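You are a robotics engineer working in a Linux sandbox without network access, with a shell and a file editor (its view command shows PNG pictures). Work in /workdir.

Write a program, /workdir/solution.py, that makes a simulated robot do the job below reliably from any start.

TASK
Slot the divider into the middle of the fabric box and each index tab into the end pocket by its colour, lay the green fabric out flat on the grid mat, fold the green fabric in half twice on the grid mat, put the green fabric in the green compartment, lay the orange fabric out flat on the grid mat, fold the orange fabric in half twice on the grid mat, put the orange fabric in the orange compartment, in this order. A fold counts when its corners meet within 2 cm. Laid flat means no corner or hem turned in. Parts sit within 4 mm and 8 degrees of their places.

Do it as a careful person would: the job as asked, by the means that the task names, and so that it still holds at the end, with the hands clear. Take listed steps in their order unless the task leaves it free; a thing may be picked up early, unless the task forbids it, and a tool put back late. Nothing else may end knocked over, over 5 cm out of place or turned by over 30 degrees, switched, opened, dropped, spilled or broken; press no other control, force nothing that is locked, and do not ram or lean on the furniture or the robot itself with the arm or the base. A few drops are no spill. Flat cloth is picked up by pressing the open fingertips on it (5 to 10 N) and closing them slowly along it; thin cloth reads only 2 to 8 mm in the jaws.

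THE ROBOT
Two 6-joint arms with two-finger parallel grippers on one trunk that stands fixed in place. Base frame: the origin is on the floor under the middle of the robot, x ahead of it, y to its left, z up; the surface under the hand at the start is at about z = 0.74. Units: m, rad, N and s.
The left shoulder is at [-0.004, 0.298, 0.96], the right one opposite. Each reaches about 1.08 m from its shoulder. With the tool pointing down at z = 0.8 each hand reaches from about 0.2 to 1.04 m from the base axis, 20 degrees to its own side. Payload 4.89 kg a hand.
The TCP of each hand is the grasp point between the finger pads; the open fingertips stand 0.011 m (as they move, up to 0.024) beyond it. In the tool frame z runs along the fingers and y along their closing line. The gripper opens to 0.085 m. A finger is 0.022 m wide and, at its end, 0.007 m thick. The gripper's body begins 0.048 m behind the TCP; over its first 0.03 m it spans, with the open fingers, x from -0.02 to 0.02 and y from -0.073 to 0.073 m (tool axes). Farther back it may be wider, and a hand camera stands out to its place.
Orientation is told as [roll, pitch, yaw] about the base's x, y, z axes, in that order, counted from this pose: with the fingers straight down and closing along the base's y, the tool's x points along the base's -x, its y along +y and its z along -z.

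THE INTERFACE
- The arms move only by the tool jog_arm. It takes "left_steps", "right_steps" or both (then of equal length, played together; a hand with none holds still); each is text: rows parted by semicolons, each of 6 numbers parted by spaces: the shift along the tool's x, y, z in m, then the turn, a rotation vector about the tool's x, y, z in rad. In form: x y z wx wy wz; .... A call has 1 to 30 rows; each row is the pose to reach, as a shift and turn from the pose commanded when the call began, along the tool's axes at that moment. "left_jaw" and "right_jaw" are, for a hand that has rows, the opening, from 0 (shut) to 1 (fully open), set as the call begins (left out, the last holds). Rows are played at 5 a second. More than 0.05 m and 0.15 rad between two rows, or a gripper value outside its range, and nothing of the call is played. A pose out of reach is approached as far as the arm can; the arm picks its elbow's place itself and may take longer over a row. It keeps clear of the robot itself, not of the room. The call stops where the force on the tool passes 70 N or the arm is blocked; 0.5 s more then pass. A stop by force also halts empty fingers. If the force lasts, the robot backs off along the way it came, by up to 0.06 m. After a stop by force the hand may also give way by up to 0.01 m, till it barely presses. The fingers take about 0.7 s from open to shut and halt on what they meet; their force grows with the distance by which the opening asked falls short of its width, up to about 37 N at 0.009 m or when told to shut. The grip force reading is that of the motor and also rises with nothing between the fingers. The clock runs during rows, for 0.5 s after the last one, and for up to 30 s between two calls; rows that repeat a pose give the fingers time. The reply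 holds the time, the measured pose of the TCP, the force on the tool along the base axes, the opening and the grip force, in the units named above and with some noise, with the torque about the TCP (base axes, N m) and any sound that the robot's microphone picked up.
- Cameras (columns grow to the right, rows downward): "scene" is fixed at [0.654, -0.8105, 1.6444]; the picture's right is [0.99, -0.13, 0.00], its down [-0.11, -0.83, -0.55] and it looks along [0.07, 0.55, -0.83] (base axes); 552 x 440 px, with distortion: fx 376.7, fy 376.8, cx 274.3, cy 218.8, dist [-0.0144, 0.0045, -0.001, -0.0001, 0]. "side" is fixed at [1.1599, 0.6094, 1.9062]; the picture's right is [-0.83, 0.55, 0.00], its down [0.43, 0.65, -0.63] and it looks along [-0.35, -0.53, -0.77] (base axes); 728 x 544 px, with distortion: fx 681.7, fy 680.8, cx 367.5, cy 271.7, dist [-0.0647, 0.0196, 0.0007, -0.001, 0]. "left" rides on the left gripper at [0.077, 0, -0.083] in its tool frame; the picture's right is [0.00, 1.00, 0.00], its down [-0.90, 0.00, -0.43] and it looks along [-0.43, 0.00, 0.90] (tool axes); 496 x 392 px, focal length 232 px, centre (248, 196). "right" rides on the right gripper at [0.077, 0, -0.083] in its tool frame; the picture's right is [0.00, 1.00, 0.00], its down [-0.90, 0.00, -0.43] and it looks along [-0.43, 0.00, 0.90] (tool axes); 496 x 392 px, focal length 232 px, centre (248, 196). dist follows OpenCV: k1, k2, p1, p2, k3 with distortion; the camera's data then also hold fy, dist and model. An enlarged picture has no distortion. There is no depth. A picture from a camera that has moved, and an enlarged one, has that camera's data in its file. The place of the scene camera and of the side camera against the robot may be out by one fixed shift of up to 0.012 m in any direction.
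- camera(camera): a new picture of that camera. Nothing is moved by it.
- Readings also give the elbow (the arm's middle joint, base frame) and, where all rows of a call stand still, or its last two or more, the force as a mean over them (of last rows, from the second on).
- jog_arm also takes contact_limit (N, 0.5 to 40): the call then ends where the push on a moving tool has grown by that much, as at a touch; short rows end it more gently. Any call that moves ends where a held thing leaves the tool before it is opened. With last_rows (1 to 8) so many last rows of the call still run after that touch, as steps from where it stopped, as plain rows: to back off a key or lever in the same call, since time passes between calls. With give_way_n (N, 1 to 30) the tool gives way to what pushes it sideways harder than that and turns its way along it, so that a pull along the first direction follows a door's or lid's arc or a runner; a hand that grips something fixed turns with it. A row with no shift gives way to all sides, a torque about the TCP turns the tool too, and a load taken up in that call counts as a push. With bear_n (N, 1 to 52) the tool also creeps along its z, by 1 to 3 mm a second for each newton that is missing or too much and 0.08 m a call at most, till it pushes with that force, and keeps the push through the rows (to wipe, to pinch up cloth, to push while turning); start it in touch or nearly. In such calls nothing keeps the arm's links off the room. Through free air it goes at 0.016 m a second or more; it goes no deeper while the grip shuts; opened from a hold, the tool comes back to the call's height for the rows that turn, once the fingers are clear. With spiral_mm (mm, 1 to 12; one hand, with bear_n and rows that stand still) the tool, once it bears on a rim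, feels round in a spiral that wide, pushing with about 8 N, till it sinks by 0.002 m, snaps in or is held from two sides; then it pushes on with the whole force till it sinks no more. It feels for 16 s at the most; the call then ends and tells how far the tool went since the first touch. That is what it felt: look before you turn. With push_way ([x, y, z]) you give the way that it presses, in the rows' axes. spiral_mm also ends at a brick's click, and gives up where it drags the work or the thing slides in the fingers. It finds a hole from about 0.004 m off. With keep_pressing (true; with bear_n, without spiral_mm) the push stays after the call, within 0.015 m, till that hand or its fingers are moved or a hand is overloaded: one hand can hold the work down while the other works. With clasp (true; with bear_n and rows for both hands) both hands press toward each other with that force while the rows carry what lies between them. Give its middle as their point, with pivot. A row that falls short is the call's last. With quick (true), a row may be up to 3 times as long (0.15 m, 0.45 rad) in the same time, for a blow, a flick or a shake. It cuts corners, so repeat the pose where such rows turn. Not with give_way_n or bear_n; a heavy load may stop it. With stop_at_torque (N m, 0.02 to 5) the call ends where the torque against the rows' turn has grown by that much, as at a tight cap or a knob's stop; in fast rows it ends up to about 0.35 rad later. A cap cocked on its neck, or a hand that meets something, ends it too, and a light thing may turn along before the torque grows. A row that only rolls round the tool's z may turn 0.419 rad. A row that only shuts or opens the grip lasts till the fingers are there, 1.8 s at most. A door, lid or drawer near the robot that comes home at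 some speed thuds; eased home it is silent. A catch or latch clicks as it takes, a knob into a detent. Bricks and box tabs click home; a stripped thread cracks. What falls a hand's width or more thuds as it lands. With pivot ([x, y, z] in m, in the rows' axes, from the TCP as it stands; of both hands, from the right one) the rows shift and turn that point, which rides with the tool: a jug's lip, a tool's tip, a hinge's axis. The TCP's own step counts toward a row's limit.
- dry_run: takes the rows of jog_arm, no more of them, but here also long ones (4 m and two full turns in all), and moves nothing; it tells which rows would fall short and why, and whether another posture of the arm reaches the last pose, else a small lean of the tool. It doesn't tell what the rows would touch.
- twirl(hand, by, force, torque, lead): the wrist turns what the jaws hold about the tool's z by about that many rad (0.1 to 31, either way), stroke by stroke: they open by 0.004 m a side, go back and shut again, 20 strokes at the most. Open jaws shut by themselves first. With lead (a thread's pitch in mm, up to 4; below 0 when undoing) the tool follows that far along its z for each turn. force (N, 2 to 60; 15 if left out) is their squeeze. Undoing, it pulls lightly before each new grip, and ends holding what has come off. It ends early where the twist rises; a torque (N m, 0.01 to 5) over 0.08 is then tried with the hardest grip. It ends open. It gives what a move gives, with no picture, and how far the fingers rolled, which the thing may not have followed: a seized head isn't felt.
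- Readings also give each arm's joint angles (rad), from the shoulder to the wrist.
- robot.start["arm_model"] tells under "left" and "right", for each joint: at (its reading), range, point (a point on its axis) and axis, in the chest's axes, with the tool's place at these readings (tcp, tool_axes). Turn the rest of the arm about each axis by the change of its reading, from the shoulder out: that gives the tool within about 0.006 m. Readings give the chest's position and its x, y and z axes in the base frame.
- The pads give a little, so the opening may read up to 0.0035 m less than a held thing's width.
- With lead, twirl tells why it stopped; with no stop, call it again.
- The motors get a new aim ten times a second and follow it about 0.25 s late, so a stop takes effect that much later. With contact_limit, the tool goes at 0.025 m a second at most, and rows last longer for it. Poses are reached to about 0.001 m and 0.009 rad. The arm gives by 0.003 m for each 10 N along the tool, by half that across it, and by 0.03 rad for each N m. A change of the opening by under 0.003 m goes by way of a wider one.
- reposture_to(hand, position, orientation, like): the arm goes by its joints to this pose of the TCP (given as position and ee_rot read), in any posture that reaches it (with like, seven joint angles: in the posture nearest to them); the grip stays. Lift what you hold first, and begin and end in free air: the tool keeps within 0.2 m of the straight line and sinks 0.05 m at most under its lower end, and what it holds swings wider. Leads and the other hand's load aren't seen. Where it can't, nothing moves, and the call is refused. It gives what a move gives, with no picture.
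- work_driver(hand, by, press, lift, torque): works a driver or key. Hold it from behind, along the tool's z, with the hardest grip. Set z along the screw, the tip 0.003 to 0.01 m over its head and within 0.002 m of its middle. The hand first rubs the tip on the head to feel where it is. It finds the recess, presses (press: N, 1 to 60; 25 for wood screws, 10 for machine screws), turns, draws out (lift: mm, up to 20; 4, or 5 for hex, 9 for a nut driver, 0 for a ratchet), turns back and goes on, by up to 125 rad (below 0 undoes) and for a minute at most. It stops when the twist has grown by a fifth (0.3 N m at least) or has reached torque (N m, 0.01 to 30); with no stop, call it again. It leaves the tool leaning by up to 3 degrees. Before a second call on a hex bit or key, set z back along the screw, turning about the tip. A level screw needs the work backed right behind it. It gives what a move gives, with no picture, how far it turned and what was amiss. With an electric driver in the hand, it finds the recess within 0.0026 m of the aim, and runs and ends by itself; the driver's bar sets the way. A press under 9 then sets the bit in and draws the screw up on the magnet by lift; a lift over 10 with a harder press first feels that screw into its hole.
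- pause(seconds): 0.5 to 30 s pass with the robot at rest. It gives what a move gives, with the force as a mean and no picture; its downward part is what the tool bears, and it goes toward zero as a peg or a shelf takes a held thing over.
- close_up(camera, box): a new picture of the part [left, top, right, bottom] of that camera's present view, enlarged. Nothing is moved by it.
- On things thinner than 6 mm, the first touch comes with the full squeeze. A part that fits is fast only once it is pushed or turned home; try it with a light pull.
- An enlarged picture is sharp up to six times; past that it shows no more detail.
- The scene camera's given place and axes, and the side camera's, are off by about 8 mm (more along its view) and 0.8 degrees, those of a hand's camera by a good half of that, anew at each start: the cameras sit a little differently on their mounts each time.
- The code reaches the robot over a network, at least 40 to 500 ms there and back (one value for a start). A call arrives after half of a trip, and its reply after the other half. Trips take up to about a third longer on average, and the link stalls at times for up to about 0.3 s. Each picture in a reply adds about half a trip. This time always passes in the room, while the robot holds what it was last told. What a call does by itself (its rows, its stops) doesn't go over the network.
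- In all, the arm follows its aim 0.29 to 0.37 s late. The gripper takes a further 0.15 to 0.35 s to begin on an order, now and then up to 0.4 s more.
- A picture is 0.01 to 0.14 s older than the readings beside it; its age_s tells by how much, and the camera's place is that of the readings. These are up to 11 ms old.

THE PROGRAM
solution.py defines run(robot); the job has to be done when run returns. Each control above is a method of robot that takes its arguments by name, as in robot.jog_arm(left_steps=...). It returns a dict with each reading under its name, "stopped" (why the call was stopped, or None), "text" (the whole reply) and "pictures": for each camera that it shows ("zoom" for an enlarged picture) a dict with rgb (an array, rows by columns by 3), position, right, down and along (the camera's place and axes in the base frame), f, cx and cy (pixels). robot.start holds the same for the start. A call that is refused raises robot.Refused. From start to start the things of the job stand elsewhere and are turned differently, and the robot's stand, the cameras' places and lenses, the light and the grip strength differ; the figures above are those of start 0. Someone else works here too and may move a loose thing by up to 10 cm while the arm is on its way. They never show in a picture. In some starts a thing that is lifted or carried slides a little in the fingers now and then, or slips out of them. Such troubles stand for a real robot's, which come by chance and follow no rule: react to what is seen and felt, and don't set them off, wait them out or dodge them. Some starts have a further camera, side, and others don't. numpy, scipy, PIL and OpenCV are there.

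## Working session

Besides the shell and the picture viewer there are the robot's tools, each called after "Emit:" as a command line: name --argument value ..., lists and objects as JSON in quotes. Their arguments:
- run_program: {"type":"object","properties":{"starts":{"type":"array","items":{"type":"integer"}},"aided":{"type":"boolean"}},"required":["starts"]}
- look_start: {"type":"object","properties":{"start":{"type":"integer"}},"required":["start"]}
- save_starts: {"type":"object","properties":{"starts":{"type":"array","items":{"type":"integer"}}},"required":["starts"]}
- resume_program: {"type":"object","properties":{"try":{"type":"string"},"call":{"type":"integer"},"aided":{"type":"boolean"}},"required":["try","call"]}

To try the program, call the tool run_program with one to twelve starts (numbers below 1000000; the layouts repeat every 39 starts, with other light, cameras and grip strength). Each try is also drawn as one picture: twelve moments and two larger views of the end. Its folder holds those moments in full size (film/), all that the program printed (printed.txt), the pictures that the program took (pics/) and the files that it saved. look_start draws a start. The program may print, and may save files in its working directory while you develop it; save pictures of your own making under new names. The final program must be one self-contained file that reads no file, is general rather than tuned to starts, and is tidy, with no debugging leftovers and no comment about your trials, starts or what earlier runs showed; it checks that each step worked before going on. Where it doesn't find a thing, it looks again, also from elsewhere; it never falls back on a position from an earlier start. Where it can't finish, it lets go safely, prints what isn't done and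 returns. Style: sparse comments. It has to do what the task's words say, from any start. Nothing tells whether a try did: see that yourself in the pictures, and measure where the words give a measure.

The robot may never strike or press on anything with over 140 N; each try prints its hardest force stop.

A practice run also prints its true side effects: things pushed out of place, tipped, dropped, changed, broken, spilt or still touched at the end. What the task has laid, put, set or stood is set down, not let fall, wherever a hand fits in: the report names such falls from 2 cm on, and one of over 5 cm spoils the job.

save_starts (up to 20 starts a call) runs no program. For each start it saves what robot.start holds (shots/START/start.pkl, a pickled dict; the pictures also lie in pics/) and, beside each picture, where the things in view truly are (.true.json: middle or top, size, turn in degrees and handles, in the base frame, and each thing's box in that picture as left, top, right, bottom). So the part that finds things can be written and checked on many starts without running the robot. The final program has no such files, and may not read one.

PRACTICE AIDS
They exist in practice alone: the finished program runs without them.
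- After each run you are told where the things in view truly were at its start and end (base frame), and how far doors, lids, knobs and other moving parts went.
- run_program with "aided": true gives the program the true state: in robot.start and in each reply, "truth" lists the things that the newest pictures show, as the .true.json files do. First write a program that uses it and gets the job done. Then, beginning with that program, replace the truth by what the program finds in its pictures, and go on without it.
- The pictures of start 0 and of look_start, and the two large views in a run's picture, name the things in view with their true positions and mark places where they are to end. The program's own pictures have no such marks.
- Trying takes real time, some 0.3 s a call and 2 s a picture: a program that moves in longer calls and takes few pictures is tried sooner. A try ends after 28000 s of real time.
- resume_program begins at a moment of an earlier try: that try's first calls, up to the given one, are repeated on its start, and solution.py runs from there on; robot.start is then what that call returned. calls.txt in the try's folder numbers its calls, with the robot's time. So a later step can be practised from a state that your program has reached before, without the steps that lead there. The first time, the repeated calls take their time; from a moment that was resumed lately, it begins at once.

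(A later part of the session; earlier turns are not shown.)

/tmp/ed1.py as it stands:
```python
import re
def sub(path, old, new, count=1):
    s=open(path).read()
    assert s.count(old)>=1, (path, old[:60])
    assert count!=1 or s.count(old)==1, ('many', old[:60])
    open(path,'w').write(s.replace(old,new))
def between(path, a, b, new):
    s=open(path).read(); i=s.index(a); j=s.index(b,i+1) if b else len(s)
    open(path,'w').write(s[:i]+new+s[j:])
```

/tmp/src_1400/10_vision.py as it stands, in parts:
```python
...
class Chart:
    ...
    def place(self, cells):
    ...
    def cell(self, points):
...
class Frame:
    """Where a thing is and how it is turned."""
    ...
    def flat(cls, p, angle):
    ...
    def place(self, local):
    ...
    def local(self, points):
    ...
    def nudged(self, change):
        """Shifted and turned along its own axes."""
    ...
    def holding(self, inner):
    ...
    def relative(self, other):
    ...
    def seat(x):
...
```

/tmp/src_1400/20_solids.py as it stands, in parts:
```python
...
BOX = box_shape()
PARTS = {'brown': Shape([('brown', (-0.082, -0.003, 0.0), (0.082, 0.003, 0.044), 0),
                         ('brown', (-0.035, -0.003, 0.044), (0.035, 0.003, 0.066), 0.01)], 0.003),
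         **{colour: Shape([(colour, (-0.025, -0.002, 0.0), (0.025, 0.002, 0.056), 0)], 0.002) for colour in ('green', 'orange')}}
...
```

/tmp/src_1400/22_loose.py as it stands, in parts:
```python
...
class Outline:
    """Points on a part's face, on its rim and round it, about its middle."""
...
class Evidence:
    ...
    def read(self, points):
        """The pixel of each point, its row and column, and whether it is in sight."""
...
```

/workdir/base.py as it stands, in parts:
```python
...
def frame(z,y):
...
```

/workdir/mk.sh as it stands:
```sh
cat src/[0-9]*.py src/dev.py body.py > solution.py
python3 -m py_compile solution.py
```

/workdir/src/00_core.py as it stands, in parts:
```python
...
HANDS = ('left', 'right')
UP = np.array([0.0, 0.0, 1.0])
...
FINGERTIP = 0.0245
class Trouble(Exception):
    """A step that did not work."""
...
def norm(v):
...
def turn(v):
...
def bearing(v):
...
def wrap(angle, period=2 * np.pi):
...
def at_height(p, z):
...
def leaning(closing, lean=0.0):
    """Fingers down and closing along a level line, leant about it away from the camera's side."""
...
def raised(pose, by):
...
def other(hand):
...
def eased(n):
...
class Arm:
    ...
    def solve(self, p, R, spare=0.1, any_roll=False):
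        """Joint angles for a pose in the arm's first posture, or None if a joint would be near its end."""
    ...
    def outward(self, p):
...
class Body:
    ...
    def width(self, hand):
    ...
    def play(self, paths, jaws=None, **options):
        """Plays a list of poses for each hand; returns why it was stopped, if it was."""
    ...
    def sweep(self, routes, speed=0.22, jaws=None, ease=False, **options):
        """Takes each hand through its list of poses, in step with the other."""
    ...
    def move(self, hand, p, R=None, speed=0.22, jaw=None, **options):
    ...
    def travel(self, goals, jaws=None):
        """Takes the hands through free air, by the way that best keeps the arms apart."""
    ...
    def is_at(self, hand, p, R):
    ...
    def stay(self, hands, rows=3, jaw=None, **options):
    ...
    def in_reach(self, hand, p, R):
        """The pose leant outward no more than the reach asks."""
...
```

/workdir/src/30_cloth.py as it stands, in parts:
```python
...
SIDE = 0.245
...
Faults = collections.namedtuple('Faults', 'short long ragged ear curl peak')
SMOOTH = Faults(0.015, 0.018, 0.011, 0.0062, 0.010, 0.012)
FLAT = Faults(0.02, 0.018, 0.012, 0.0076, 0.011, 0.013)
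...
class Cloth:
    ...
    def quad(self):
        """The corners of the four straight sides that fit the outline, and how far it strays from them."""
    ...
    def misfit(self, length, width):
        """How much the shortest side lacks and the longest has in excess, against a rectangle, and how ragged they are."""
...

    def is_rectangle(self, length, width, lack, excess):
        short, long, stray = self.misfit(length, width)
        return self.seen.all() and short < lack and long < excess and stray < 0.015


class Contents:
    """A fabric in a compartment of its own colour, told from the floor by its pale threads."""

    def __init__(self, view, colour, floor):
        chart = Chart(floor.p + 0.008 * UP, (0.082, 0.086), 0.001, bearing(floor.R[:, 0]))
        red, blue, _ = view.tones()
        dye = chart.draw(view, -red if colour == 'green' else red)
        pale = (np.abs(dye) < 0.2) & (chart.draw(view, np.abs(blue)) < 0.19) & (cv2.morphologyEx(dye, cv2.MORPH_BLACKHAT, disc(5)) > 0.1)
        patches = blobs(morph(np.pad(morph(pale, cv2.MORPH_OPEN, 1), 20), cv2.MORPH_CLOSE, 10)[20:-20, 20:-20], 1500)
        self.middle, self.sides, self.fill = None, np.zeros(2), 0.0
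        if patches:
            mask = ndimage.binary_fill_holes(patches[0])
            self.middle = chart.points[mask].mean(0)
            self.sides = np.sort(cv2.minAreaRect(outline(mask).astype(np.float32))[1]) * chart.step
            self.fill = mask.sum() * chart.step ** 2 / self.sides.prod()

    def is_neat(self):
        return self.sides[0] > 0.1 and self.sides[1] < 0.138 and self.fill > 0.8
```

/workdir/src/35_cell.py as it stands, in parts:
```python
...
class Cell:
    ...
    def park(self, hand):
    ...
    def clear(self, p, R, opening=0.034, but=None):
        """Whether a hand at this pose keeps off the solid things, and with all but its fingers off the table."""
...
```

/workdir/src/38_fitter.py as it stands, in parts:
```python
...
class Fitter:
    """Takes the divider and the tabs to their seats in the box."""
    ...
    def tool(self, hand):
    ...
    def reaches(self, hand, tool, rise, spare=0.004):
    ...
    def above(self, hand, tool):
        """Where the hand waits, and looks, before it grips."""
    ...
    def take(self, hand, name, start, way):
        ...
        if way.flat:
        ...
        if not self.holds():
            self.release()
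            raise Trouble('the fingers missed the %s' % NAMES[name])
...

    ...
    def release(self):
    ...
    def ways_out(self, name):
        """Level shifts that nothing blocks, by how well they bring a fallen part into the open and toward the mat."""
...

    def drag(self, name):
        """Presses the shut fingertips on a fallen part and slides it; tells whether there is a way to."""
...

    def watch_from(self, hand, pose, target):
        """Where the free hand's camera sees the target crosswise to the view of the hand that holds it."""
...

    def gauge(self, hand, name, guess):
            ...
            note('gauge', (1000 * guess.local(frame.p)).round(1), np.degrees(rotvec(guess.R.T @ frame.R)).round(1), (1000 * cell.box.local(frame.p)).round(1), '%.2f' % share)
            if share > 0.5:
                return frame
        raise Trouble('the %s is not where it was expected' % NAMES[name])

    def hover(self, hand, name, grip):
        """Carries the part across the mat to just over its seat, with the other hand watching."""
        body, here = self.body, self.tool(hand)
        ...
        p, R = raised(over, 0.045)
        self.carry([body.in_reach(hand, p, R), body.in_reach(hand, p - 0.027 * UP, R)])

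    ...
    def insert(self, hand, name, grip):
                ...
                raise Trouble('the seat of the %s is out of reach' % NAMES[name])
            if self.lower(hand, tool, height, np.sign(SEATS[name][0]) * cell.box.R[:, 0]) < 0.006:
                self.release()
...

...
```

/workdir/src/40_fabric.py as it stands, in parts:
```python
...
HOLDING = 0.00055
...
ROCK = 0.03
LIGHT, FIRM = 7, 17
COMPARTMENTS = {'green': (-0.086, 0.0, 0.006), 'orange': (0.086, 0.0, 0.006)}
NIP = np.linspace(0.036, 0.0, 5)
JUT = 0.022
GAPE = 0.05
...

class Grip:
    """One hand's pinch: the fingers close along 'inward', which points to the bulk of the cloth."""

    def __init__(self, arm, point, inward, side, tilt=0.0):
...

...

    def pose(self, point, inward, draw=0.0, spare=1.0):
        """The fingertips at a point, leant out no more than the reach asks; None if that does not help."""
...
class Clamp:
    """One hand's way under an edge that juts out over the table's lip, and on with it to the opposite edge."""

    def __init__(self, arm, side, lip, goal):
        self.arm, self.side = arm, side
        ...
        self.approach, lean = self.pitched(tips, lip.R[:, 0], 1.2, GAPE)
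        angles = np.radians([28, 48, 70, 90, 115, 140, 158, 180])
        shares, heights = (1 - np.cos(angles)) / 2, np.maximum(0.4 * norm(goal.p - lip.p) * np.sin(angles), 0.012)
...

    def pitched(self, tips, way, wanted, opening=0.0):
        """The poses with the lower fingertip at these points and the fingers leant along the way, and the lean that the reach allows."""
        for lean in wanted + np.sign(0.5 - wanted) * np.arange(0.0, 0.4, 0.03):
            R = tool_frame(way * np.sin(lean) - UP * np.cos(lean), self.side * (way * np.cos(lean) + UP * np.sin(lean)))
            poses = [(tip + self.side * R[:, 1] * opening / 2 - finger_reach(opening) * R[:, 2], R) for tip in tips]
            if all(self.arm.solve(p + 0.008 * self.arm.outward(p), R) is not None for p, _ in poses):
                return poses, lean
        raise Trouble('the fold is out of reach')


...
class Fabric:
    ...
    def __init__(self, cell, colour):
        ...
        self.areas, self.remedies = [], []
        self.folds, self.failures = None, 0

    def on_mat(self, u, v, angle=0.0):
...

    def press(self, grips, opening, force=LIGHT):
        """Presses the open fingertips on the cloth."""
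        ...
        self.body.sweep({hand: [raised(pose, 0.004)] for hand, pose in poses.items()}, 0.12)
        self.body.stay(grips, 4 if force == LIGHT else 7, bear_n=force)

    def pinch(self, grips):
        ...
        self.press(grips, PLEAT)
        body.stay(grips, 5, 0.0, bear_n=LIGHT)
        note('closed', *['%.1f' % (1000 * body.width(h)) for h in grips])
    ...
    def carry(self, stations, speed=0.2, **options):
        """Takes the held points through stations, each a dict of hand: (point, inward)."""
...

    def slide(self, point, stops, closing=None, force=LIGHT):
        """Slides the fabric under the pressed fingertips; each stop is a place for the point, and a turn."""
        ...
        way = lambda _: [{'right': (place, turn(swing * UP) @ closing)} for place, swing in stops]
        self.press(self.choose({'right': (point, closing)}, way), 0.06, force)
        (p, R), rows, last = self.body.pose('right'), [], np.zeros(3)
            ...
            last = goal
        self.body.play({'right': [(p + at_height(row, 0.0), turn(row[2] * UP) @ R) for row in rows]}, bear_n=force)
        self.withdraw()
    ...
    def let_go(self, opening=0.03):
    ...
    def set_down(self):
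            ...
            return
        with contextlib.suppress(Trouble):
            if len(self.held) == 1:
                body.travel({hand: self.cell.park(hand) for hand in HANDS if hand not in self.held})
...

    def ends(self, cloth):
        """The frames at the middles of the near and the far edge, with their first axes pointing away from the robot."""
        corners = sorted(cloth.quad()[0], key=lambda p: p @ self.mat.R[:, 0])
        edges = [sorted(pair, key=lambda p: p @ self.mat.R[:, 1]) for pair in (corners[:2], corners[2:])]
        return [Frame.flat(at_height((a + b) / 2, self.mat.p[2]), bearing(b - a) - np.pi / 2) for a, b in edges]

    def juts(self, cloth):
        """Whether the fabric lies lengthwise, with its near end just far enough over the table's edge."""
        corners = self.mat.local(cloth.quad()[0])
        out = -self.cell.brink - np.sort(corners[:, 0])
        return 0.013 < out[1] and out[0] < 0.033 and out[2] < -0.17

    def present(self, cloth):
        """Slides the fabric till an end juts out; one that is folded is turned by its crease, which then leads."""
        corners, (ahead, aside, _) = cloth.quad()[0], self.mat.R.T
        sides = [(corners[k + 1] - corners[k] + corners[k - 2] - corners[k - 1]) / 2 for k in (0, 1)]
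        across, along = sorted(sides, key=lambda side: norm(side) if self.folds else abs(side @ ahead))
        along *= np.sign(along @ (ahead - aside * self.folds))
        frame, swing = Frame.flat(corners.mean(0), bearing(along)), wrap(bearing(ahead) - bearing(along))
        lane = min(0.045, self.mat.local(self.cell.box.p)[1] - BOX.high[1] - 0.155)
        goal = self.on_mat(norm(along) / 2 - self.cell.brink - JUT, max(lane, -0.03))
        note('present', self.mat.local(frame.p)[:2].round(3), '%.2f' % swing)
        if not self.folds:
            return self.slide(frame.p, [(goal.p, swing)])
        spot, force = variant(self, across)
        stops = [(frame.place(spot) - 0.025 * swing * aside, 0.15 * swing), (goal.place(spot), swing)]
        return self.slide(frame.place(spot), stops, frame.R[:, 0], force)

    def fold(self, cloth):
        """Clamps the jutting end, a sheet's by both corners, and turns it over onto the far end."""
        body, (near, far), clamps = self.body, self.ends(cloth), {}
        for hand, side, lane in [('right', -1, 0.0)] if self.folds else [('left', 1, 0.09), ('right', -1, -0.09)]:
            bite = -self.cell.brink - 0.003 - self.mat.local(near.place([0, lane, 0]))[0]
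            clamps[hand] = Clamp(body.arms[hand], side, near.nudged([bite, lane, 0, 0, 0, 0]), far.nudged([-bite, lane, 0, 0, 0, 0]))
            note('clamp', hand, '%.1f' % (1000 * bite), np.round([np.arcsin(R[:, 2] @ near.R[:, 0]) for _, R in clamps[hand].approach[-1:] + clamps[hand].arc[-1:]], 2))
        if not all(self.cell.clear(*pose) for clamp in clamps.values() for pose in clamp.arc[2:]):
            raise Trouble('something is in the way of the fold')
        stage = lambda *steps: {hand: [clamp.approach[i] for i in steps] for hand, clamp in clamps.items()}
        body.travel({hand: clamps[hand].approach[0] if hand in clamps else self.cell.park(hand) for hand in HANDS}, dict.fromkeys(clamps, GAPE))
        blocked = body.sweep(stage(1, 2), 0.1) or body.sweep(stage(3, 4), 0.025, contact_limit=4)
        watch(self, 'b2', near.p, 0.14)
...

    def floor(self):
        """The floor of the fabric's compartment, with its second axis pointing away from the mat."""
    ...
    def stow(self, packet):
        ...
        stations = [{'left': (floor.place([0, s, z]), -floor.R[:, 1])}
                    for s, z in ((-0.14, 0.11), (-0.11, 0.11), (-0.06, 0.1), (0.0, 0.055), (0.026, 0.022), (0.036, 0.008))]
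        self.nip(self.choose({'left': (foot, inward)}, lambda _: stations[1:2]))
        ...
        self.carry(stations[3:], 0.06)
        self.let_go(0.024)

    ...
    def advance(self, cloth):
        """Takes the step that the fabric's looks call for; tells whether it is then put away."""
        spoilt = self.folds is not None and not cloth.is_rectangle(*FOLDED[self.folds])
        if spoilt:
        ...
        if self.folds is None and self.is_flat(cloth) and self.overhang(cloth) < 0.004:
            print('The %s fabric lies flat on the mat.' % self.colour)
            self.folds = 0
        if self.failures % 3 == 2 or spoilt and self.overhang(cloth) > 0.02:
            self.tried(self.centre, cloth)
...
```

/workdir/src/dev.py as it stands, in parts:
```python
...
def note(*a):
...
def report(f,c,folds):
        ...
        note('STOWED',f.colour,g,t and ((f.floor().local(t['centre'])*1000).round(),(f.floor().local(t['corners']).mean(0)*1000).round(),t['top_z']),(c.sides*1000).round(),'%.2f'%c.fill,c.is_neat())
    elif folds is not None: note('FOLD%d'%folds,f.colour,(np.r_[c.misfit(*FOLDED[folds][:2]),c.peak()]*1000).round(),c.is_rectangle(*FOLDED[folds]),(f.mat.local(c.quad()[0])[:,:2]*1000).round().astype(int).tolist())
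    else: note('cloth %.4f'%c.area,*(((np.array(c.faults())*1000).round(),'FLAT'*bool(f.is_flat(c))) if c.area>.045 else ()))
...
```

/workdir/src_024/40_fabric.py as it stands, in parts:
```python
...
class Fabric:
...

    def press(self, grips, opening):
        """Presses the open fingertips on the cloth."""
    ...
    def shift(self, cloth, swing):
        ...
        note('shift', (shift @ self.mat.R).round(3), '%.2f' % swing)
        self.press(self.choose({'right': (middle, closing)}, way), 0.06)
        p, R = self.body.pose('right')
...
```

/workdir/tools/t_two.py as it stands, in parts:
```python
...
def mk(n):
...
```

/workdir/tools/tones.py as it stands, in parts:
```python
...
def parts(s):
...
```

View /workdir/view/a.png

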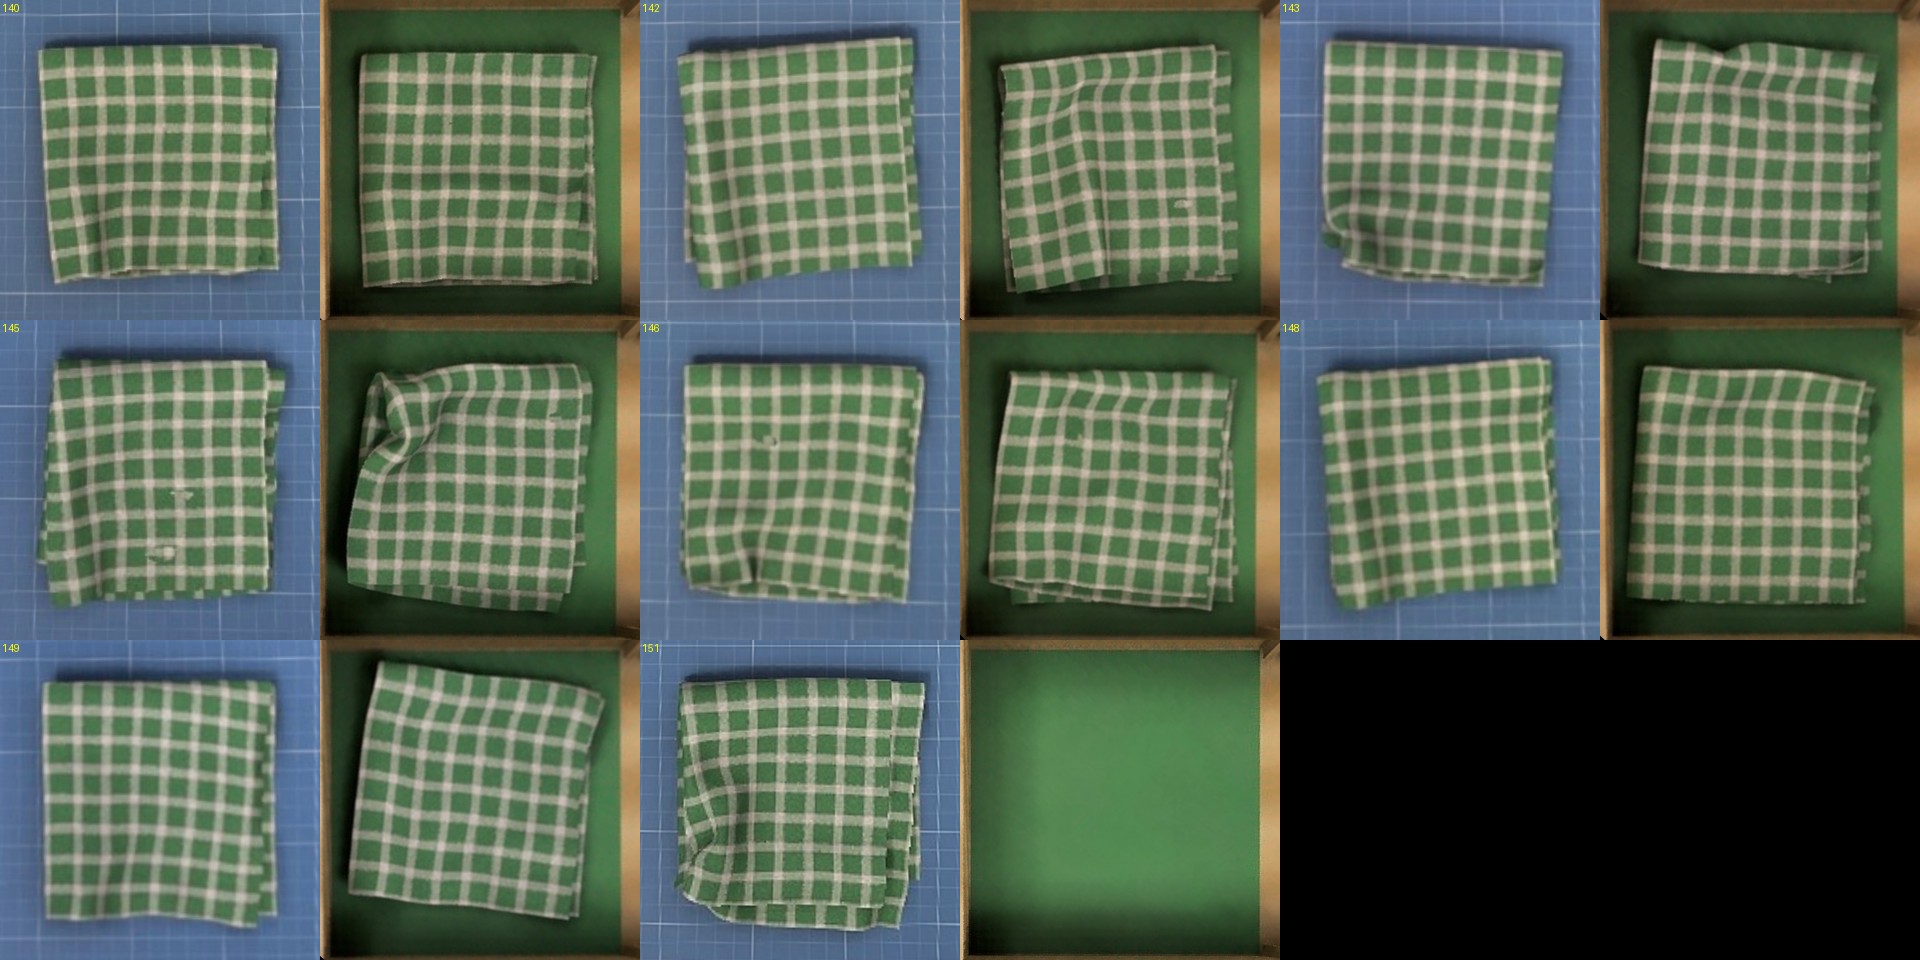

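```bash
cd /workdir && cat > /tmp/e4.py <<'EOF'
exec(open('/tmp/ed1.py').read())
F='src/40_fabric.py'
between(F,'JUT = 0.022','\n\nclass Grip','''JUT = 0.021
GAPE = 0.055
FOLDED = [Rectangle(SIDE, SIDE, 0.04, 0.018, 0.022), Rectangle(SIDE, 0.118, 0.024, 0.009, 0.016), Rectangle(0.122, 0.122, 0.018, 0.011, 0.015)]
''')
sub('src/30_cloth.py','''SMOOTH = Faults(''','''Rectangle = collections.namedtuple('Rectangle', 'length width short long ragged')
SMOOTH = Faults(''')
between('src/30_cloth.py','    def is_rectangle(self','\n\nclass Contents','''    def fits(self, shape):
        return self.seen.all() and np.less(self.misfit(*shape[:2]), shape[2:]).all()
''')
sub('src/dev.py','c.is_rectangle(*FOLDED[folds])','c.fits(FOLDED[folds])')
sub(F,'cloth.is_rectangle(*FOLDED[self.folds])','cloth.fits(FOLDED[self.folds])')
between(F,'    def __init__(self, arm, side, lip, goal):','        angles = np.radians','''    def __init__(self, arm, side, lip, goal, lean):
        self.arm, self.side = arm, side
        tips = lip.place([[-0.032, 0, 0.035], [-0.03, 0, -0.028], [-0.006, 0, -0.028], [0.002, 0, -0.028], [0.002, 0, -0.012], [0, 0, 0.002]])
        self.approach, lean = self.pitched(tips, lip.R[:, 0], lean, GAPE)
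''')
sub(F,'''            if all(self.arm.solve(p + 0.008 * self.arm.outward(p), R) is not None for p, _ in poses):
''','''            joints = [self.arm.solve(p + 0.008 * self.arm.outward(p), R) for p, _ in poses]
            if all(q is not None and q[3] < self.arm.limits[3, 1] - 0.28 for q in joints):
''')
sub(F,'np.arange(0.0, 0.4, 0.03)','np.arange(0.0, 0.5, 0.03)')
between(F,'    def ends(self, cloth):','    def floor(self):','''    def ends(self, cloth):
        """The frames at the middles of the near and the far edge; a single layer may droop, so its near edge goes by the far one."""
        corners = sorted(cloth.quad()[0], key=lambda p: p @ self.mat.R[:, 0])
        edges = [sorted(pair, key=lambda p: p @ self.mat.R[:, 1]) for pair in (corners[:2], corners[2:])]
        near, far = (Frame.flat(at_height((a + b) / 2, self.mat.p[2]), bearing(b - a) - np.pi / 2) for a, b in edges)
        return far.holding(self.extent) if self.folds == 0 else near, far

    def beyond(self, points):
        """How far points are past the table's edge."""
        return -self.cell.brink - self.mat.local(points)[..., 0]

    def juts(self, cloth):
        """Whether the fabric lies lengthwise, with its near end just far enough over the table's edge."""
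        near, far = self.ends(cloth)
        return norm(far.p - near.p) > 0.2 and np.abs(self.beyond(near.place([[0, 0.07, 0], [0, -0.07, 0]])) - JUT).max() < 0.007

    def present(self, cloth):
        """Slides the fabric till an end juts out; a folded one is turned by its crease, so that the layers stay together."""
        (near, far), (ahead, aside, _) = self.ends(cloth), self.mat.R.T
        goal = self.on_mat(-self.cell.brink - JUT, np.clip(self.mat.local(self.cell.box.p)[1] - BOX.high[1] - 0.15, -0.02, 0.045))
        spot = near.local((near.p + far.p) / 2)
        if self.folds:
            corners = cloth.quad()[0]
            across, along = sorted(((corners[k + 1] - corners[k] + corners[k - 2] - corners[k - 1]) / 2 for k in (0, 1)), key=norm)
            along *= np.sign(along @ (ahead - aside))
            near, spot = Frame.flat(corners.mean(0) - along / 2, bearing(along)), [norm(along) / 2 - 0.03, 0.016 - norm(across) / 2, 0]
        swing = wrap(bearing(ahead) - bearing(near.R[:, 0]))
        stops = [(near.place(spot) - 0.04 * aside, 0.15 * swing)] * (swing > 1) + [(goal.place(spot), swing)]
        self.slide(near.place(spot), stops, near.R[:, 0] if self.folds else None)

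    def clamp(self, clamps):
        """Brings a finger of each hand up under the jutting edge and shuts them; backs out if a hand is empty."""
        body = self.body
        stage = lambda *steps: {hand: [clamp.approach[i] for i in steps] for hand, clamp in clamps.items()}
        body.travel({hand: clamps[hand].approach[0] if hand in clamps else self.cell.park(hand) for hand in HANDS}, dict.fromkeys(clamps, GAPE))
        body.sweep(stage(1, 2), 0.08)
        under = all(body.is_at(hand, *clamp.approach[2]) for hand, clamp in clamps.items())
        if under and not body.sweep(stage(3, 4, 5), 0.025, contact_limit=5):
            body.stay(clamps, 5, 0.0)
        note('clamped', under, body.now['stopped'], *['%.1f' % (1000 * body.width(hand)) for hand in clamps])
        if not all(HOLDING < body.width(hand) < 0.01 for hand in clamps):
            body.stay(clamps, 4, GAPE)
            body.sweep(stage(2, 1, 0) if under else stage(0), 0.08)
            raise Trouble('the fingers missed the edge of the %s fabric' % self.colour)
        self.held = clamps

    def fold(self, cloth):
        """Takes the jutting end, a sheet's by both corners, and turns it over onto the far end."""
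        body, (near, far), clamps = self.body, self.ends(cloth), {}
        for hand, side, lane, slack in [('right', -1, 0.0, 0.0)] if self.folds else [('left', 1, 0.09, 0.005), ('right', -1, -0.09, 0.005)]:
            bite = self.beyond(near.place([0, lane, 0])) - 0.006 - 0.002 * (self.failures % 3)
            lip, goal = near.nudged([bite, lane, 0, 0, 0, 0]), far.nudged([-bite - slack, lane, 0, 0, 0, 0])
            clamps[hand] = Clamp(body.arms[hand], side, lip, goal, 0.9 if self.failures % 3 else 1.2)
            note('clamp', hand, '%.1f' % (1000 * bite), np.round([np.arcsin(R[:, 2] @ near.R[:, 0]) for _, R in clamps[hand].approach[-1:] + clamps[hand].arc[-1:]], 2))
        if not all(self.cell.clear(*pose) for clamp in clamps.values() for pose in clamp.arc[2:]):
            raise Trouble('something is in the way of the fold')
        self.clamp(clamps)
        body.sweep({hand: clamp.arc for hand, clamp in clamps.items()}, 0.07)
        note('turned', *['%.1f' % (1000 * body.width(hand)) for hand in clamps])
        self.let_go(0.044)
        self.folds += 1

''')
sub(F,"        self.folds, self.failures = None, 0\n","        self.folds, self.extent, self.failures = None, None, 0\n")
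sub(F,'''            print('The %s fabric lies flat on the mat.' % self.colour)
            self.folds = 0
''','''            near, far = self.ends(cloth)
            self.folds, self.extent = 0, far.relative(near)
''')
sub(F,"def slide(self, point, stops, closing=None, force=LIGHT):","def slide(self, point, stops, closing=None):")
sub(F,"way), 0.06, force)","way), 0.06)")
sub(F,"for row in rows]}, bear_n=force)","for row in rows]}, bear_n=PRESS)")
sub(F,"LIGHT, FIRM = 7, 17","PRESS = 7")
sub(F,"def press(self, grips, opening, force=LIGHT):","def press(self, grips, opening):")
sub(F,"self.body.stay(grips, 4 if force == LIGHT else 7, bear_n=force)","self.body.stay(grips, 4, bear_n=PRESS)")
sub(F,"bear_n=LIGHT","bear_n=PRESS")
sub(F,"(0.026, 0.022), (0.036, 0.008))]","(0.028, 0.022), (0.04, 0.008))]")
sub(F,"self.let_go(0.024)","self.let_go(0.026)")
T='src/38_fitter.py'
between(T,'''                with contextlib.suppress(Trouble):
                    self.carry([body.in_reach(hand, at_height(p''','            self.release()','''                body.move(hand, *body.in_reach(hand, at_height(p, max(p[2], over[0][2] + 0.04)), Q), 0.15)
                with contextlib.suppress(Trouble):
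                    body.travel({other(hand): self.cell.park(other(hand))})
                with contextlib.suppress(Trouble):
                    self.carry([raised(over, 0.04), over])
                if body.width(hand) > 0.001:
                    body.move(hand, at_height(body.pose(hand)[0], over[0][2] - 0.1), speed=0.025, contact_limit=4)
''')
sub(T,"            if share > 0.5:\n                return frame","            if share > (0.38 if norm(frame.p - guess.p) < 0.003 else 0.5):\n                return frame")
sub(T,"cell.box.R[:, 0]) < 0.006:","cell.box.R[:, 0]) < 0.008:")
EOF
python /tmp/e4.py; sed -n '/orange/,$p' runs/028_start126/notes.txt | grep -vE "register|box " | cut -c1-190 | sed -n 14,40p; grep -h -B1 "cannot be gripped" runs/02[378]_*/notes.txt | grep located | cut -c1-130 | awk '!s[substr($6,1,3) substr($7,1,2)]++' | head -20
```

```text
[78 143 #20] OFF right 0.0210 0.009 stopped in row 8 (right hand): the held thing left the tool; the commanded pose is now the measured one
[78 143 #20] TROUBLE the orange index tab is not in the fingers
[91 164 #25] search orange [0.97   0.0314] [1.89 0.95 1.88] [(0.96, 1.88), (0.41, 0.66), (0.96, 1.85), (0.12, -0.06)]
[95 177 #27] search orange [1.0604 0.0689] [1.91 1.25 1.89] [(0.98, 1.89), (0.49, 0.98), (0.98, 1.89), (0.0, -0.39)]
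[95 177 #27] located orange [250.  52.   1.] [-0.  1.  0.] 2.21 ('err', array([-0.,  2., -2.]), 90)
[95 177 #27] TROUBLE the orange index tab cannot be gripped where it is
[103 198 #31] search orange [1.0597 0.0687] [1.89 1.28 1.87] [(0.98, 1.83), (0.41, 0.91), (0.98, 1.85), (0.0, -0.36)]
[103 198 #31] located orange [250.  51.   2.] [ 0. -1. -0.] 2.19 ('err', array([-0.,  1., -2.]), 90)
[103 198 #31] TROUBLE the orange index tab cannot be gripped where it is
[113 220 #36] search orange [1.0596 0.0683] [1.94 1.39 1.93] [(0.98, 1.9), (0.39, 1.11), (0.98, 1.89), (0.05, -0.19)]
[113 220 #36] located orange [250.  52.   2.] [-0. -1. -0.] 2.24 ('err', array([-0.,  2., -2.]), 90)
[113 220 #36] TROUBLE the orange index tab cannot be gripped where it is
[123 244 #41] search orange [1.0596 0.0687] [1.91 1.2  1.91] [(0.95, 1.89), (0.44, 1.06), (0.95, 1.89), (0.0, -0.34)]
[123 244 #41] located orange [250.  51.   2.] [-0.  1. -0.] 2.21 ('err', array([-0.,  2., -2.]), 90)
[123 244 #41] TROUBLE the orange index tab cannot be gripped where it is
[123 244 #41] GAVE UP Traceback (most recent call last):
  File "solution.py", line 2412, in run
    fitter.slot(name)
    ~~~~~~~~~~~^^^^^^
  File "solution.py", line 1854, in slot
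    self.attempt(name)
    ~~~~~~~~~~~~^^^^^^
  File "solution.py", line 1839, in attempt
    raise Trouble('the %s cannot be gripped where it is' % NAMES[name])
<run_path>.Trouble: the orange index tab cannot be gripped where it is

[124 261 #41] END
[181 356 #50] located orange [220.   0.   1.] [ 0. -1. -0.] 2.11 ('err', array([-1.,  2., -2.]), 90)
[191 389 #55] located orange [220.  -0.   1.] [-0.  1. -0.] 2.02 ('err', array([-1.,  1., -2.]), 90)
[201 419 #60] located orange [219.   0.  -0.] [-0. -1.  0.] 2.07 ('err', array([-1.,  1., -2.]), 90)
[221 484 #70] located orange [219.  -1.   2.] [-0.  1. -0.] 2.09 ('err', array([-2.,  1., -1.]), 90)
[231 514 #75] located orange [219.  -0.   1.] [-0.  1. -0.] 2.04 ('err', array([-2.,  1., -2.]), 90)
[261 611 #90] located orange [220.  -1.   0.] [ 0. -1.  0.] 2.08 ('err', array([-1.,  1., -2.]), 90)
[163 313 #49] located orange [217. -50.  -1.] [ 0.  1. -0.] 2.11 ('err', array([-0., -1., -2.]), 90)
[173 356 #54] located orange [220. -45.  -1.] [ 0.  1. -0.] 2.13 ('err', array([-0., -1., -2.]), 90)
[183 388 #59] located orange [219. -45.   1.] [ 0. -1.  0.] 2.09 ('err', array([-1., -1., -2.]), 90)
[203 402 #56] located orange [218.  70.   1.] [-0. -1. -0.] 2.11 ('err', array([ 2.,  2., -2.]), 90)
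[213 431 #61] located orange [216.  69.   2.] [-0.  1.  0.] 2.06 ('err', array([ 0.,  1., -1.]), 90)
[261 579 #85] located orange [217.  68.   3.] [0. 1. 0.] 2.06 ('err', array([ 1.,  1., -0.]), 90)
[464 1262 #148] located orange [226. -29.   0.] [-0. -1. -0.] 1.99 ('err', array([ 0.,  0., -2.]), 90)
[474 1294 #153] located orange [226. -30.   1.] [-0. -1.  0.] 2.17 ('err', array([ 0.,  0., -2.]), 90)
[95 177 #27] located orange [250.  52.   1.] [-0.  1.  0.] 2.21 ('err', array([-0.,  2., -2.]), 90)
[103 198 #31] located orange [250.  51.   2.] [ 0. -1. -0.] 2.19 ('err', array([-0.,  1., -2.]), 90)
```

```bash
cd /workdir && head -30 tools/lib.py | cut -c1-200; cd tools; cat > t_far.py <<'EOF'
from t_two import *
import time
cell=mk(0); del cell.parts['orange']; F=Frame
cell.racks={'brown':F.flat([.97,-.267,.746],np.radians(-123)),'green':F.flat([.906,-.285,.746],np.radians(-123)),'orange':F.flat([.96,-.2,.746],np.radians(-123))}
f=Fitter(cell); b=cell.body; sh=PARTS['orange']; print(BOX.high,sh.high,sh.low)
for x,y in ((250,52),(220,0),(219,-45),(217,69),(226,-30),(280,0),(205,20)):
    R=cell.box.R@turn([np.pi/2,0,0]); fr=F(cell.box.place([x/1e3,y/1e3,.002])-R@sh.middle,R); cell.parts['orange']=fr
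    W=f.ways_out('orange'); print((x,y),[tuple((1000*s@cell.box.R)[:2].round().astype(int).tolist()) for s in W[:60:10]])
    for hand in HANDS:
      for dx in (-.015,0,.015):
        point=cell.box.place([x/1e3+dx,y/1e3,.004]); out=b.arms[hand].outward(point); r=''
        for lean in np.arange(0,1.2,.08):
            ok=[]
            for yaw in (0,1.6,-1.6,3.0):
                R = turn(lean * np.cross(out, UP)) @ leaning(turn(yaw * UP) @ np.cross(UP, out)); p = point + (0.003 + 0.011 * abs(R[2, 0])) * UP - FINGERTIP * R[:, 2]
                ok.append(f.reaches(hand,F(p,R),.02)*1+2*cell.clear(p,R,0.,'orange'))
            r+='.rc#'[max(ok)]
        print('   ',hand,dx,r,end='')
      print()
EOF
python t_far.py
```

```text
import glob,sys,pickle,os
sys.path.insert(0,'/workdir/tools')
from logmont import mont
for f in sorted(glob.glob('/workdir/src/[0-9]*.py')): exec(compile(open(f).read(),f,'exec'))
np.set_printoptions(precision=4,suppress=True,linewidth=200)
def start(s): return pickle.load(open(f'/workdir/shots/{s}/start.pkl','rb'))
def log(r): return pickle.load(open(glob.glob(f'/workdir/runs/{r}')[0]+'/log.pkl','rb'))
def thing(tr,name):
    for t in tr or []:
        if t["name"]==name: return t
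def asview(e):
    v=View.__new__(View); v.__dict__.update(e['view']); v.known={}
    if v.rgb.ndim<3: v.rgb=cv2.imdecode(v.rgb,1)
    if 'tool' in e['view']: v.tool=Frame(*e['view']['tool'])
    return v
def draw_mask(v,m,c=(255,255,0)):
    im=v.rgb.copy() if isinstance(v,View) else v
    cv2.drawContours(im,cv2.findContours(m.astype(np.uint8),cv2.RETR_LIST,cv2.CHAIN_APPROX_NONE)[0],-1,c,1); return im
MATF=Frame.flat([.725,-.226,.742],np.radians(-9))
def draw_cloth(v,c,crop=True):
    px=v.project(c.chart.points).astype(np.float32); im=cv2.remap(v.rgb,px,None,cv2.INTER_LINEAR)
    for p,h in zip(c.chart.cell(c.edge),c.hem): cv2.circle(im,tuple(int(round(x)) for x in p),0,(255,255,0) if h else (255,0,255),-1)
    for k in c.corners:
        a,b=(tuple(int(x) for x in c.chart.cell(q)) for q in (k.tip,k.tip+0.03*k.inward)); cv2.line(im,a,b,(255,0,0),2)
    for h in c.hems():
        idx=(h.corner.index+h.sense*np.arange(15,int(h.length*1000),6))%len(c.edge)
        for i in idx:
            p,a,n=c.spot(i); cv2.circle(im,tuple(int(x) for x in c.chart.cell(p+n*(0.008 if h.sense>0 else 0.012))),1,(0,255,255) if h.end else (255,255,255),-1)
        a,b=(tuple(int(x) for x in c.chart.cell(q)) for q in (h.corner.tip,h.corner.tip+0.02*h.corner.side(h.sense))); cv2.line(im,a,b,(0,0,255) if h.sense>0 else (0,0,0),2)
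    im=im[::-1].copy()
[0.1835 0.09   0.05  ] [0.025 0.002 0.056] [-0.025 -0.002  0.   ]
(250, 52) [(-17, -159), (16, -99), (61, -137), (63, -78), (44, -54), (89, -65)]
    left -0.015 ccccccc.rrrrrrr    left 0 ccccccc..rrrrrr    left 0.015 ccccccc....rrrr
    right -0.015 ccccccccc......    right 0 ccccccc........    right 0.015 cccccccc.......
(220, 0) [(19, -119), (14, -89), (22, -138), (49, -35), (94, -117), (65, -146)]
    left -0.015 cc....rrrrrrrrr    left 0 ccccc..rrrrrrrr    left 0.015 cccccccc.rrrrrr
    right -0.015 ........rrrrrrr    right 0 ccccc....rrrrrr    right 0.015 cccccccc..rrrrr
(219, -45) [(28, -64), (11, -69), (47, -18), (73, -53), (28, -11), (5, -30)]
    left -0.015 cc.....rrrrrrrr    left 0 cccccc..rrrrrrr    left 0.015 ccccccccc.rrrrr
    right -0.015 ......rrrrrrrrr    right 0 ccccc..rrrrrrrr    right 0.015 ccccccc.rrrrrrr
(217, 69) [(25, -158), (82, -101), (57, -70), (73, -53), (40, -29), (131, -50)]
    left -0.015 cc...rrrrrrrrrr    left 0 ccccccrrrrrrrrr    left 0.015 cccccccrrrrrrrr
    right -0.015 .............r.    right 0 cccc...........    right 0.015 cccccccc.......
(226, -30) [(28, -64), (44, -54), (-9, -90), (-8, -80), (-6, -60), (50, -5)]
    left -0.015 cccc...rrrrrrrr    left 0 ccccccc.rrrrrrr    left 0.015 ccccccccccrrrrr
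    right -0.015 ccc....rrrrrrrr    right 0 ccccccc.rrrrrrr    right 0.015 ccccccc..rrrrrr
(280, 0) [(-43, -112), (-8, -80), (14, -89), (-4, -40), (-24, -32), (-65, -89)]
    left -0.015 cccccccc.c.....    left 0 cccccccc.......    left 0.015 cccccccccc.....
    right -0.015 cccccccc.......    right 0 ccccccccccc....    right 0.015 cccccccccccccc.
(205, 20) [(49, -110), (57, -70), (73, -53), (38, -47), (47, -18), (59, 9)]
    left -0.015 .....rrrrrrrrrr    left 0 cc....rrrrrrrrr    left 0.015 ccccc..rrrrrrrr
    right -0.015 ........rrrrrrr    right 0 c........rrrrrr    right 0.015 ccccc.....rrrrr
```

```bash
cd /workdir/tools; python - <<'EOF'
s=open('t_far.py').read()
i=s.index("    W=f.ways_out")
s=s[:i]+'''    print((x,y))
    for hand in HANDS:
      for dx in (-.018,-.008,0,.008,.018):
        n=[]
        for dy in (-.015,0,.015):
          point=cell.box.place([x/1e3+dx,y/1e3+dy,.004]); out=b.arms[hand].outward(point)
          for lean,az,yaw in itertools.product(np.arange(.3,1.2,.08),(-.8,-.4,0,.4,.8),(0,1.6,-1.6,3.0)):
                o=turn(az*UP)@out
                R = turn(lean * np.cross(o, UP)) @ leaning(turn(yaw * UP) @ np.cross(UP, o)); p = point + (0.003 + 0.011 * abs(R[2, 0])) * UP - FINGERTIP * R[:, 2]
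                if f.reaches(hand,F(p,R),.01,0) and cell.clear(p,R,0.,'orange'): n.append((round(float(lean),2),az,yaw))
        print('   ',hand[0],len(n),n[:1],end='')
      print()
'''
exec(s)
EOF
```

```text
[0.1835 0.09   0.05  ] [0.025 0.002 0.056] [-0.025 -0.002  0.   ]
(250, 52)
    l 3 [(0.62, 0.4, 0)]    l 4 [(0.7, -0.4, 0)]    l 0 []    l 0 []    l 0 []
    r 0 []    r 0 []    r 0 []    r 0 []    r 0 []
(220, 0)
    l 0 []    l 0 []    l 0 []    l 0 []    l 1 [(0.62, 0, 0)]
    r 0 []    r 0 []    r 0 []    r 0 []    r 0 []
(219, -45)
    l 0 []    l 0 []    l 0 []    l 0 []    l 1 [(0.7, 0, 0)]
    r 6 [(0.62, 0.8, 1.6)]    r 6 [(0.7, 0.8, 1.6)]    r 2 [(0.78, 0.8, 1.6)]    r 11 [(0.54, 0.4, 1.6)]    r 21 [(0.54, 0, 0)]
(217, 69)
    l 3 [(0.54, -0.8, 1.6)]    l 6 [(0.62, -0.8, 1.6)]    l 6 [(0.78, -0.8, 1.6)]    l 9 [(0.54, -0.4, 1.6)]    l 16 [(0.62, -0.4, 0)]
    r 0 []    r 0 []    r 0 []    r 0 []    r 0 []
(226, -30)
    l 0 []    l 0 []    l 0 []    l 1 [(0.7, 0, 0)]    l 0 []
    r 4 [(0.7, 0.8, 1.6)]    r 0 []    r 2 [(0.62, 0.4, 1.6)]    r 8 [(0.62, 0.4, 0)]    r 8 [(0.7, 0.4, 0)]
(280, 0)
    l 0 []    l 0 []    l 0 []    l 0 []    l 0 []
    r 0 []    r 0 []    r 0 []    r 0 []    r 0 []
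(205, 20)
    l 0 []    l 0 []    l 0 []    l 0 []    l 0 []
    r 0 []    r 0 []    r 0 []    r 0 []    r 0 []
```

```bash
cd /workdir && cat > /tmp/e5.py <<'EOF'
exec(open('/tmp/ed1.py').read())
T='src/38_fitter.py'
between(T,'    def drag(self, name):','    def watch_from','''    def can_press(self, hand, name, p, R):
        return self.reaches(hand, Frame(p, R), 0.01, 0.0) and self.cell.clear(p, R, 0.0, name)

    def pressings(self, name):
        """Hands and poses in which the shut fingertips can press on a fallen part, first near its middle."""
        shape, frame = PARTS[name], self.cell.parts[name]
        middle, outline, lies = frame.place(shape.middle), Outline(shape), abs(frame.R[2, 1]) > 0.7
        points = sorted(frame.place(shape.middle + (outline.face if lies else outline.rim)), key=lambda p: norm(p - middle) - 3 * p[2] * (not lies))
        for point, hand in itertools.product(points[:None if lies else 20:2], HANDS[::-1]):
            poses = []
            for lean, swing, yaw in itertools.product(np.r_[0.0, 0.15, 0.3:0.8:0.08], (0.0, 0.4, -0.4, 0.8, -0.8), (0.0, 1.6, -1.6, 3.0)):
                axis = turn(swing * UP) @ np.cross(self.body.arms[hand].outward(point), UP)
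                R = turn(lean * axis) @ leaning(turn(yaw * UP) @ -axis)
                poses.append((point + (0.003 + 0.011 * abs(R[2, 0])) * UP - FINGERTIP * R[:, 2], R))
            poses = [pose for pose in poses if self.can_press(hand, name, *pose)]
            yield from ((hand, *pose) for pose in poses[::1 + len(poses) // 8])

    def drag(self, name):
        """Presses the shut fingertips on a fallen part and slides it; tells whether there is a way to."""
        body, cell, frame, shifts = self.body, self.cell, self.cell.parts[name], self.ways_out(name)
        for shift, (hand, p, R) in itertools.product(shifts[:len(shifts) * 2 // 3 + 1], itertools.islice(self.pressings(name), 40)):
            if all(self.can_press(hand, name, p + s * shift, R) for s in (1.0, 0.5)):
                note('drag', hand, (1000 * cell.box.local(p + FINGERTIP * R[:, 2])).round(), (1000 * shift @ cell.box.R).round(), R[:, 2].round(2))
                pressing = {'bear_n': 4, 'push_way': (-UP @ R).round(3).tolist()}
                body.travel({hand: self.above(hand, Frame(p, R)), other(hand): cell.park(other(hand))}, {hand: 0.0})
                body.move(hand, p + 0.01 * UP, R, 0.08)
                body.stay([hand], 8, **pressing)
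                p = body.pose(hand)[0]
                body.play({hand: [(p + s * shift, R) for s in eased(5 + int(norm(shift) / 0.007))]}, contact_limit=15, **pressing)
                body.move(hand, *self.above(hand, self.tool(hand)), 0.1)
                cell.parts[name] = Frame(frame.p + shift, frame.R)
                return True
        return False

''')
sub(T,'''        self.carry([body.in_reach(hand, p, R), body.in_reach(hand, p - 0.027 * UP, R)])''','''        inside = p + 0.45 * at_height(self.cell.box.p - seat.p, 0.0)
        self.carry([body.in_reach(hand, place, R) for place in (inside, (inside + 2 * p) / 3 - 0.02 * UP, p - 0.027 * UP)])''')
sub(T,'Carries the part across the mat to just over its seat','Carries the part over the box to just above its seat')
EOF
python /tmp/e5.py; cd tools; python - <<'EOF'
s=open('t_far.py').read()
i=s.index("    W=f.ways_out")
s=s[:i]+'''    t=time.time(); import lib; lib.note=print; b.travel=b.move=b.stay=b.play=lambda *a,**k:None
    print((x,y),end=' ')
    for k in range(3):
        if not f.drag('orange'): print('none'); break
    print('   %.1f s'%(time.time()-t),len(Outline(sh).face))
'''
exec(s.replace("(205,20)","(205,20),(100,-112)"))
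EOF
```

```text
[0.1835 0.09   0.05  ] [0.025 0.002 0.056] [-0.025 -0.002  0.   ]
(250, 52) drag left [240.  75.  12.] [ -4. -40.   0.] [ 0.64  0.05 -0.76]
drag left [246.  26.  12.] [ -4. -40.   0.] [ 0.6  -0.23 -0.76]
drag left [241.  -5.  12.] [ -2. -20.   0.] [ 0.6  -0.25 -0.76]
   2.7 s 30
(220, 0) none
   0.9 s 30
(219, -45) drag right [239. -50.  12.] [ 28. -64.   0.] [ 0.46  0.45 -0.76]
drag right [ 247. -104.   10.] [-146.  -65.    0.] [ 0.42  0.14 -0.9 ]
drag right [ 101. -179.    5.] [-124. -101.    0.] [ 0.  0. -1.]
   2.0 s 30
(217, 69) drag left [217.  92.   5.] [ 37. -14.   0.] [ 0.53 -0.46 -0.71]
drag left [234.  78.  12.] [  5. -30.   0.] [ 0.64  0.05 -0.76]
drag left [249.  20.  12.] [ -7. -19.   0.] [ 0.6  -0.23 -0.76]
   2.8 s 30
(226, -30) drag right [246. -53.  12.] [ 28. -64.   0.] [ 0.46  0.45 -0.76]
drag right [254. -89.  11.] [-146.  -65.    0.] [ 0.48  0.17 -0.86]
drag right [ 108. -164.    5.] [-124. -101.    0.] [ 0.  0. -1.]
   1.8 s 30
(280, 0) none
   0.9 s 30
(205, 20) none
   1.1 s 30
(100, -112) drag right [ 100. -117.    5.] [ -94. -129.    0.] [ 0.  0. -1.]
drag right [   6. -246.    5.] [-24. -32.   0.] [ 0.  0. -1.]
drag right [ -18. -278.    5.] [-19.   7.   0.] [ 0.  0. -1.]
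   1.5 s 30
```

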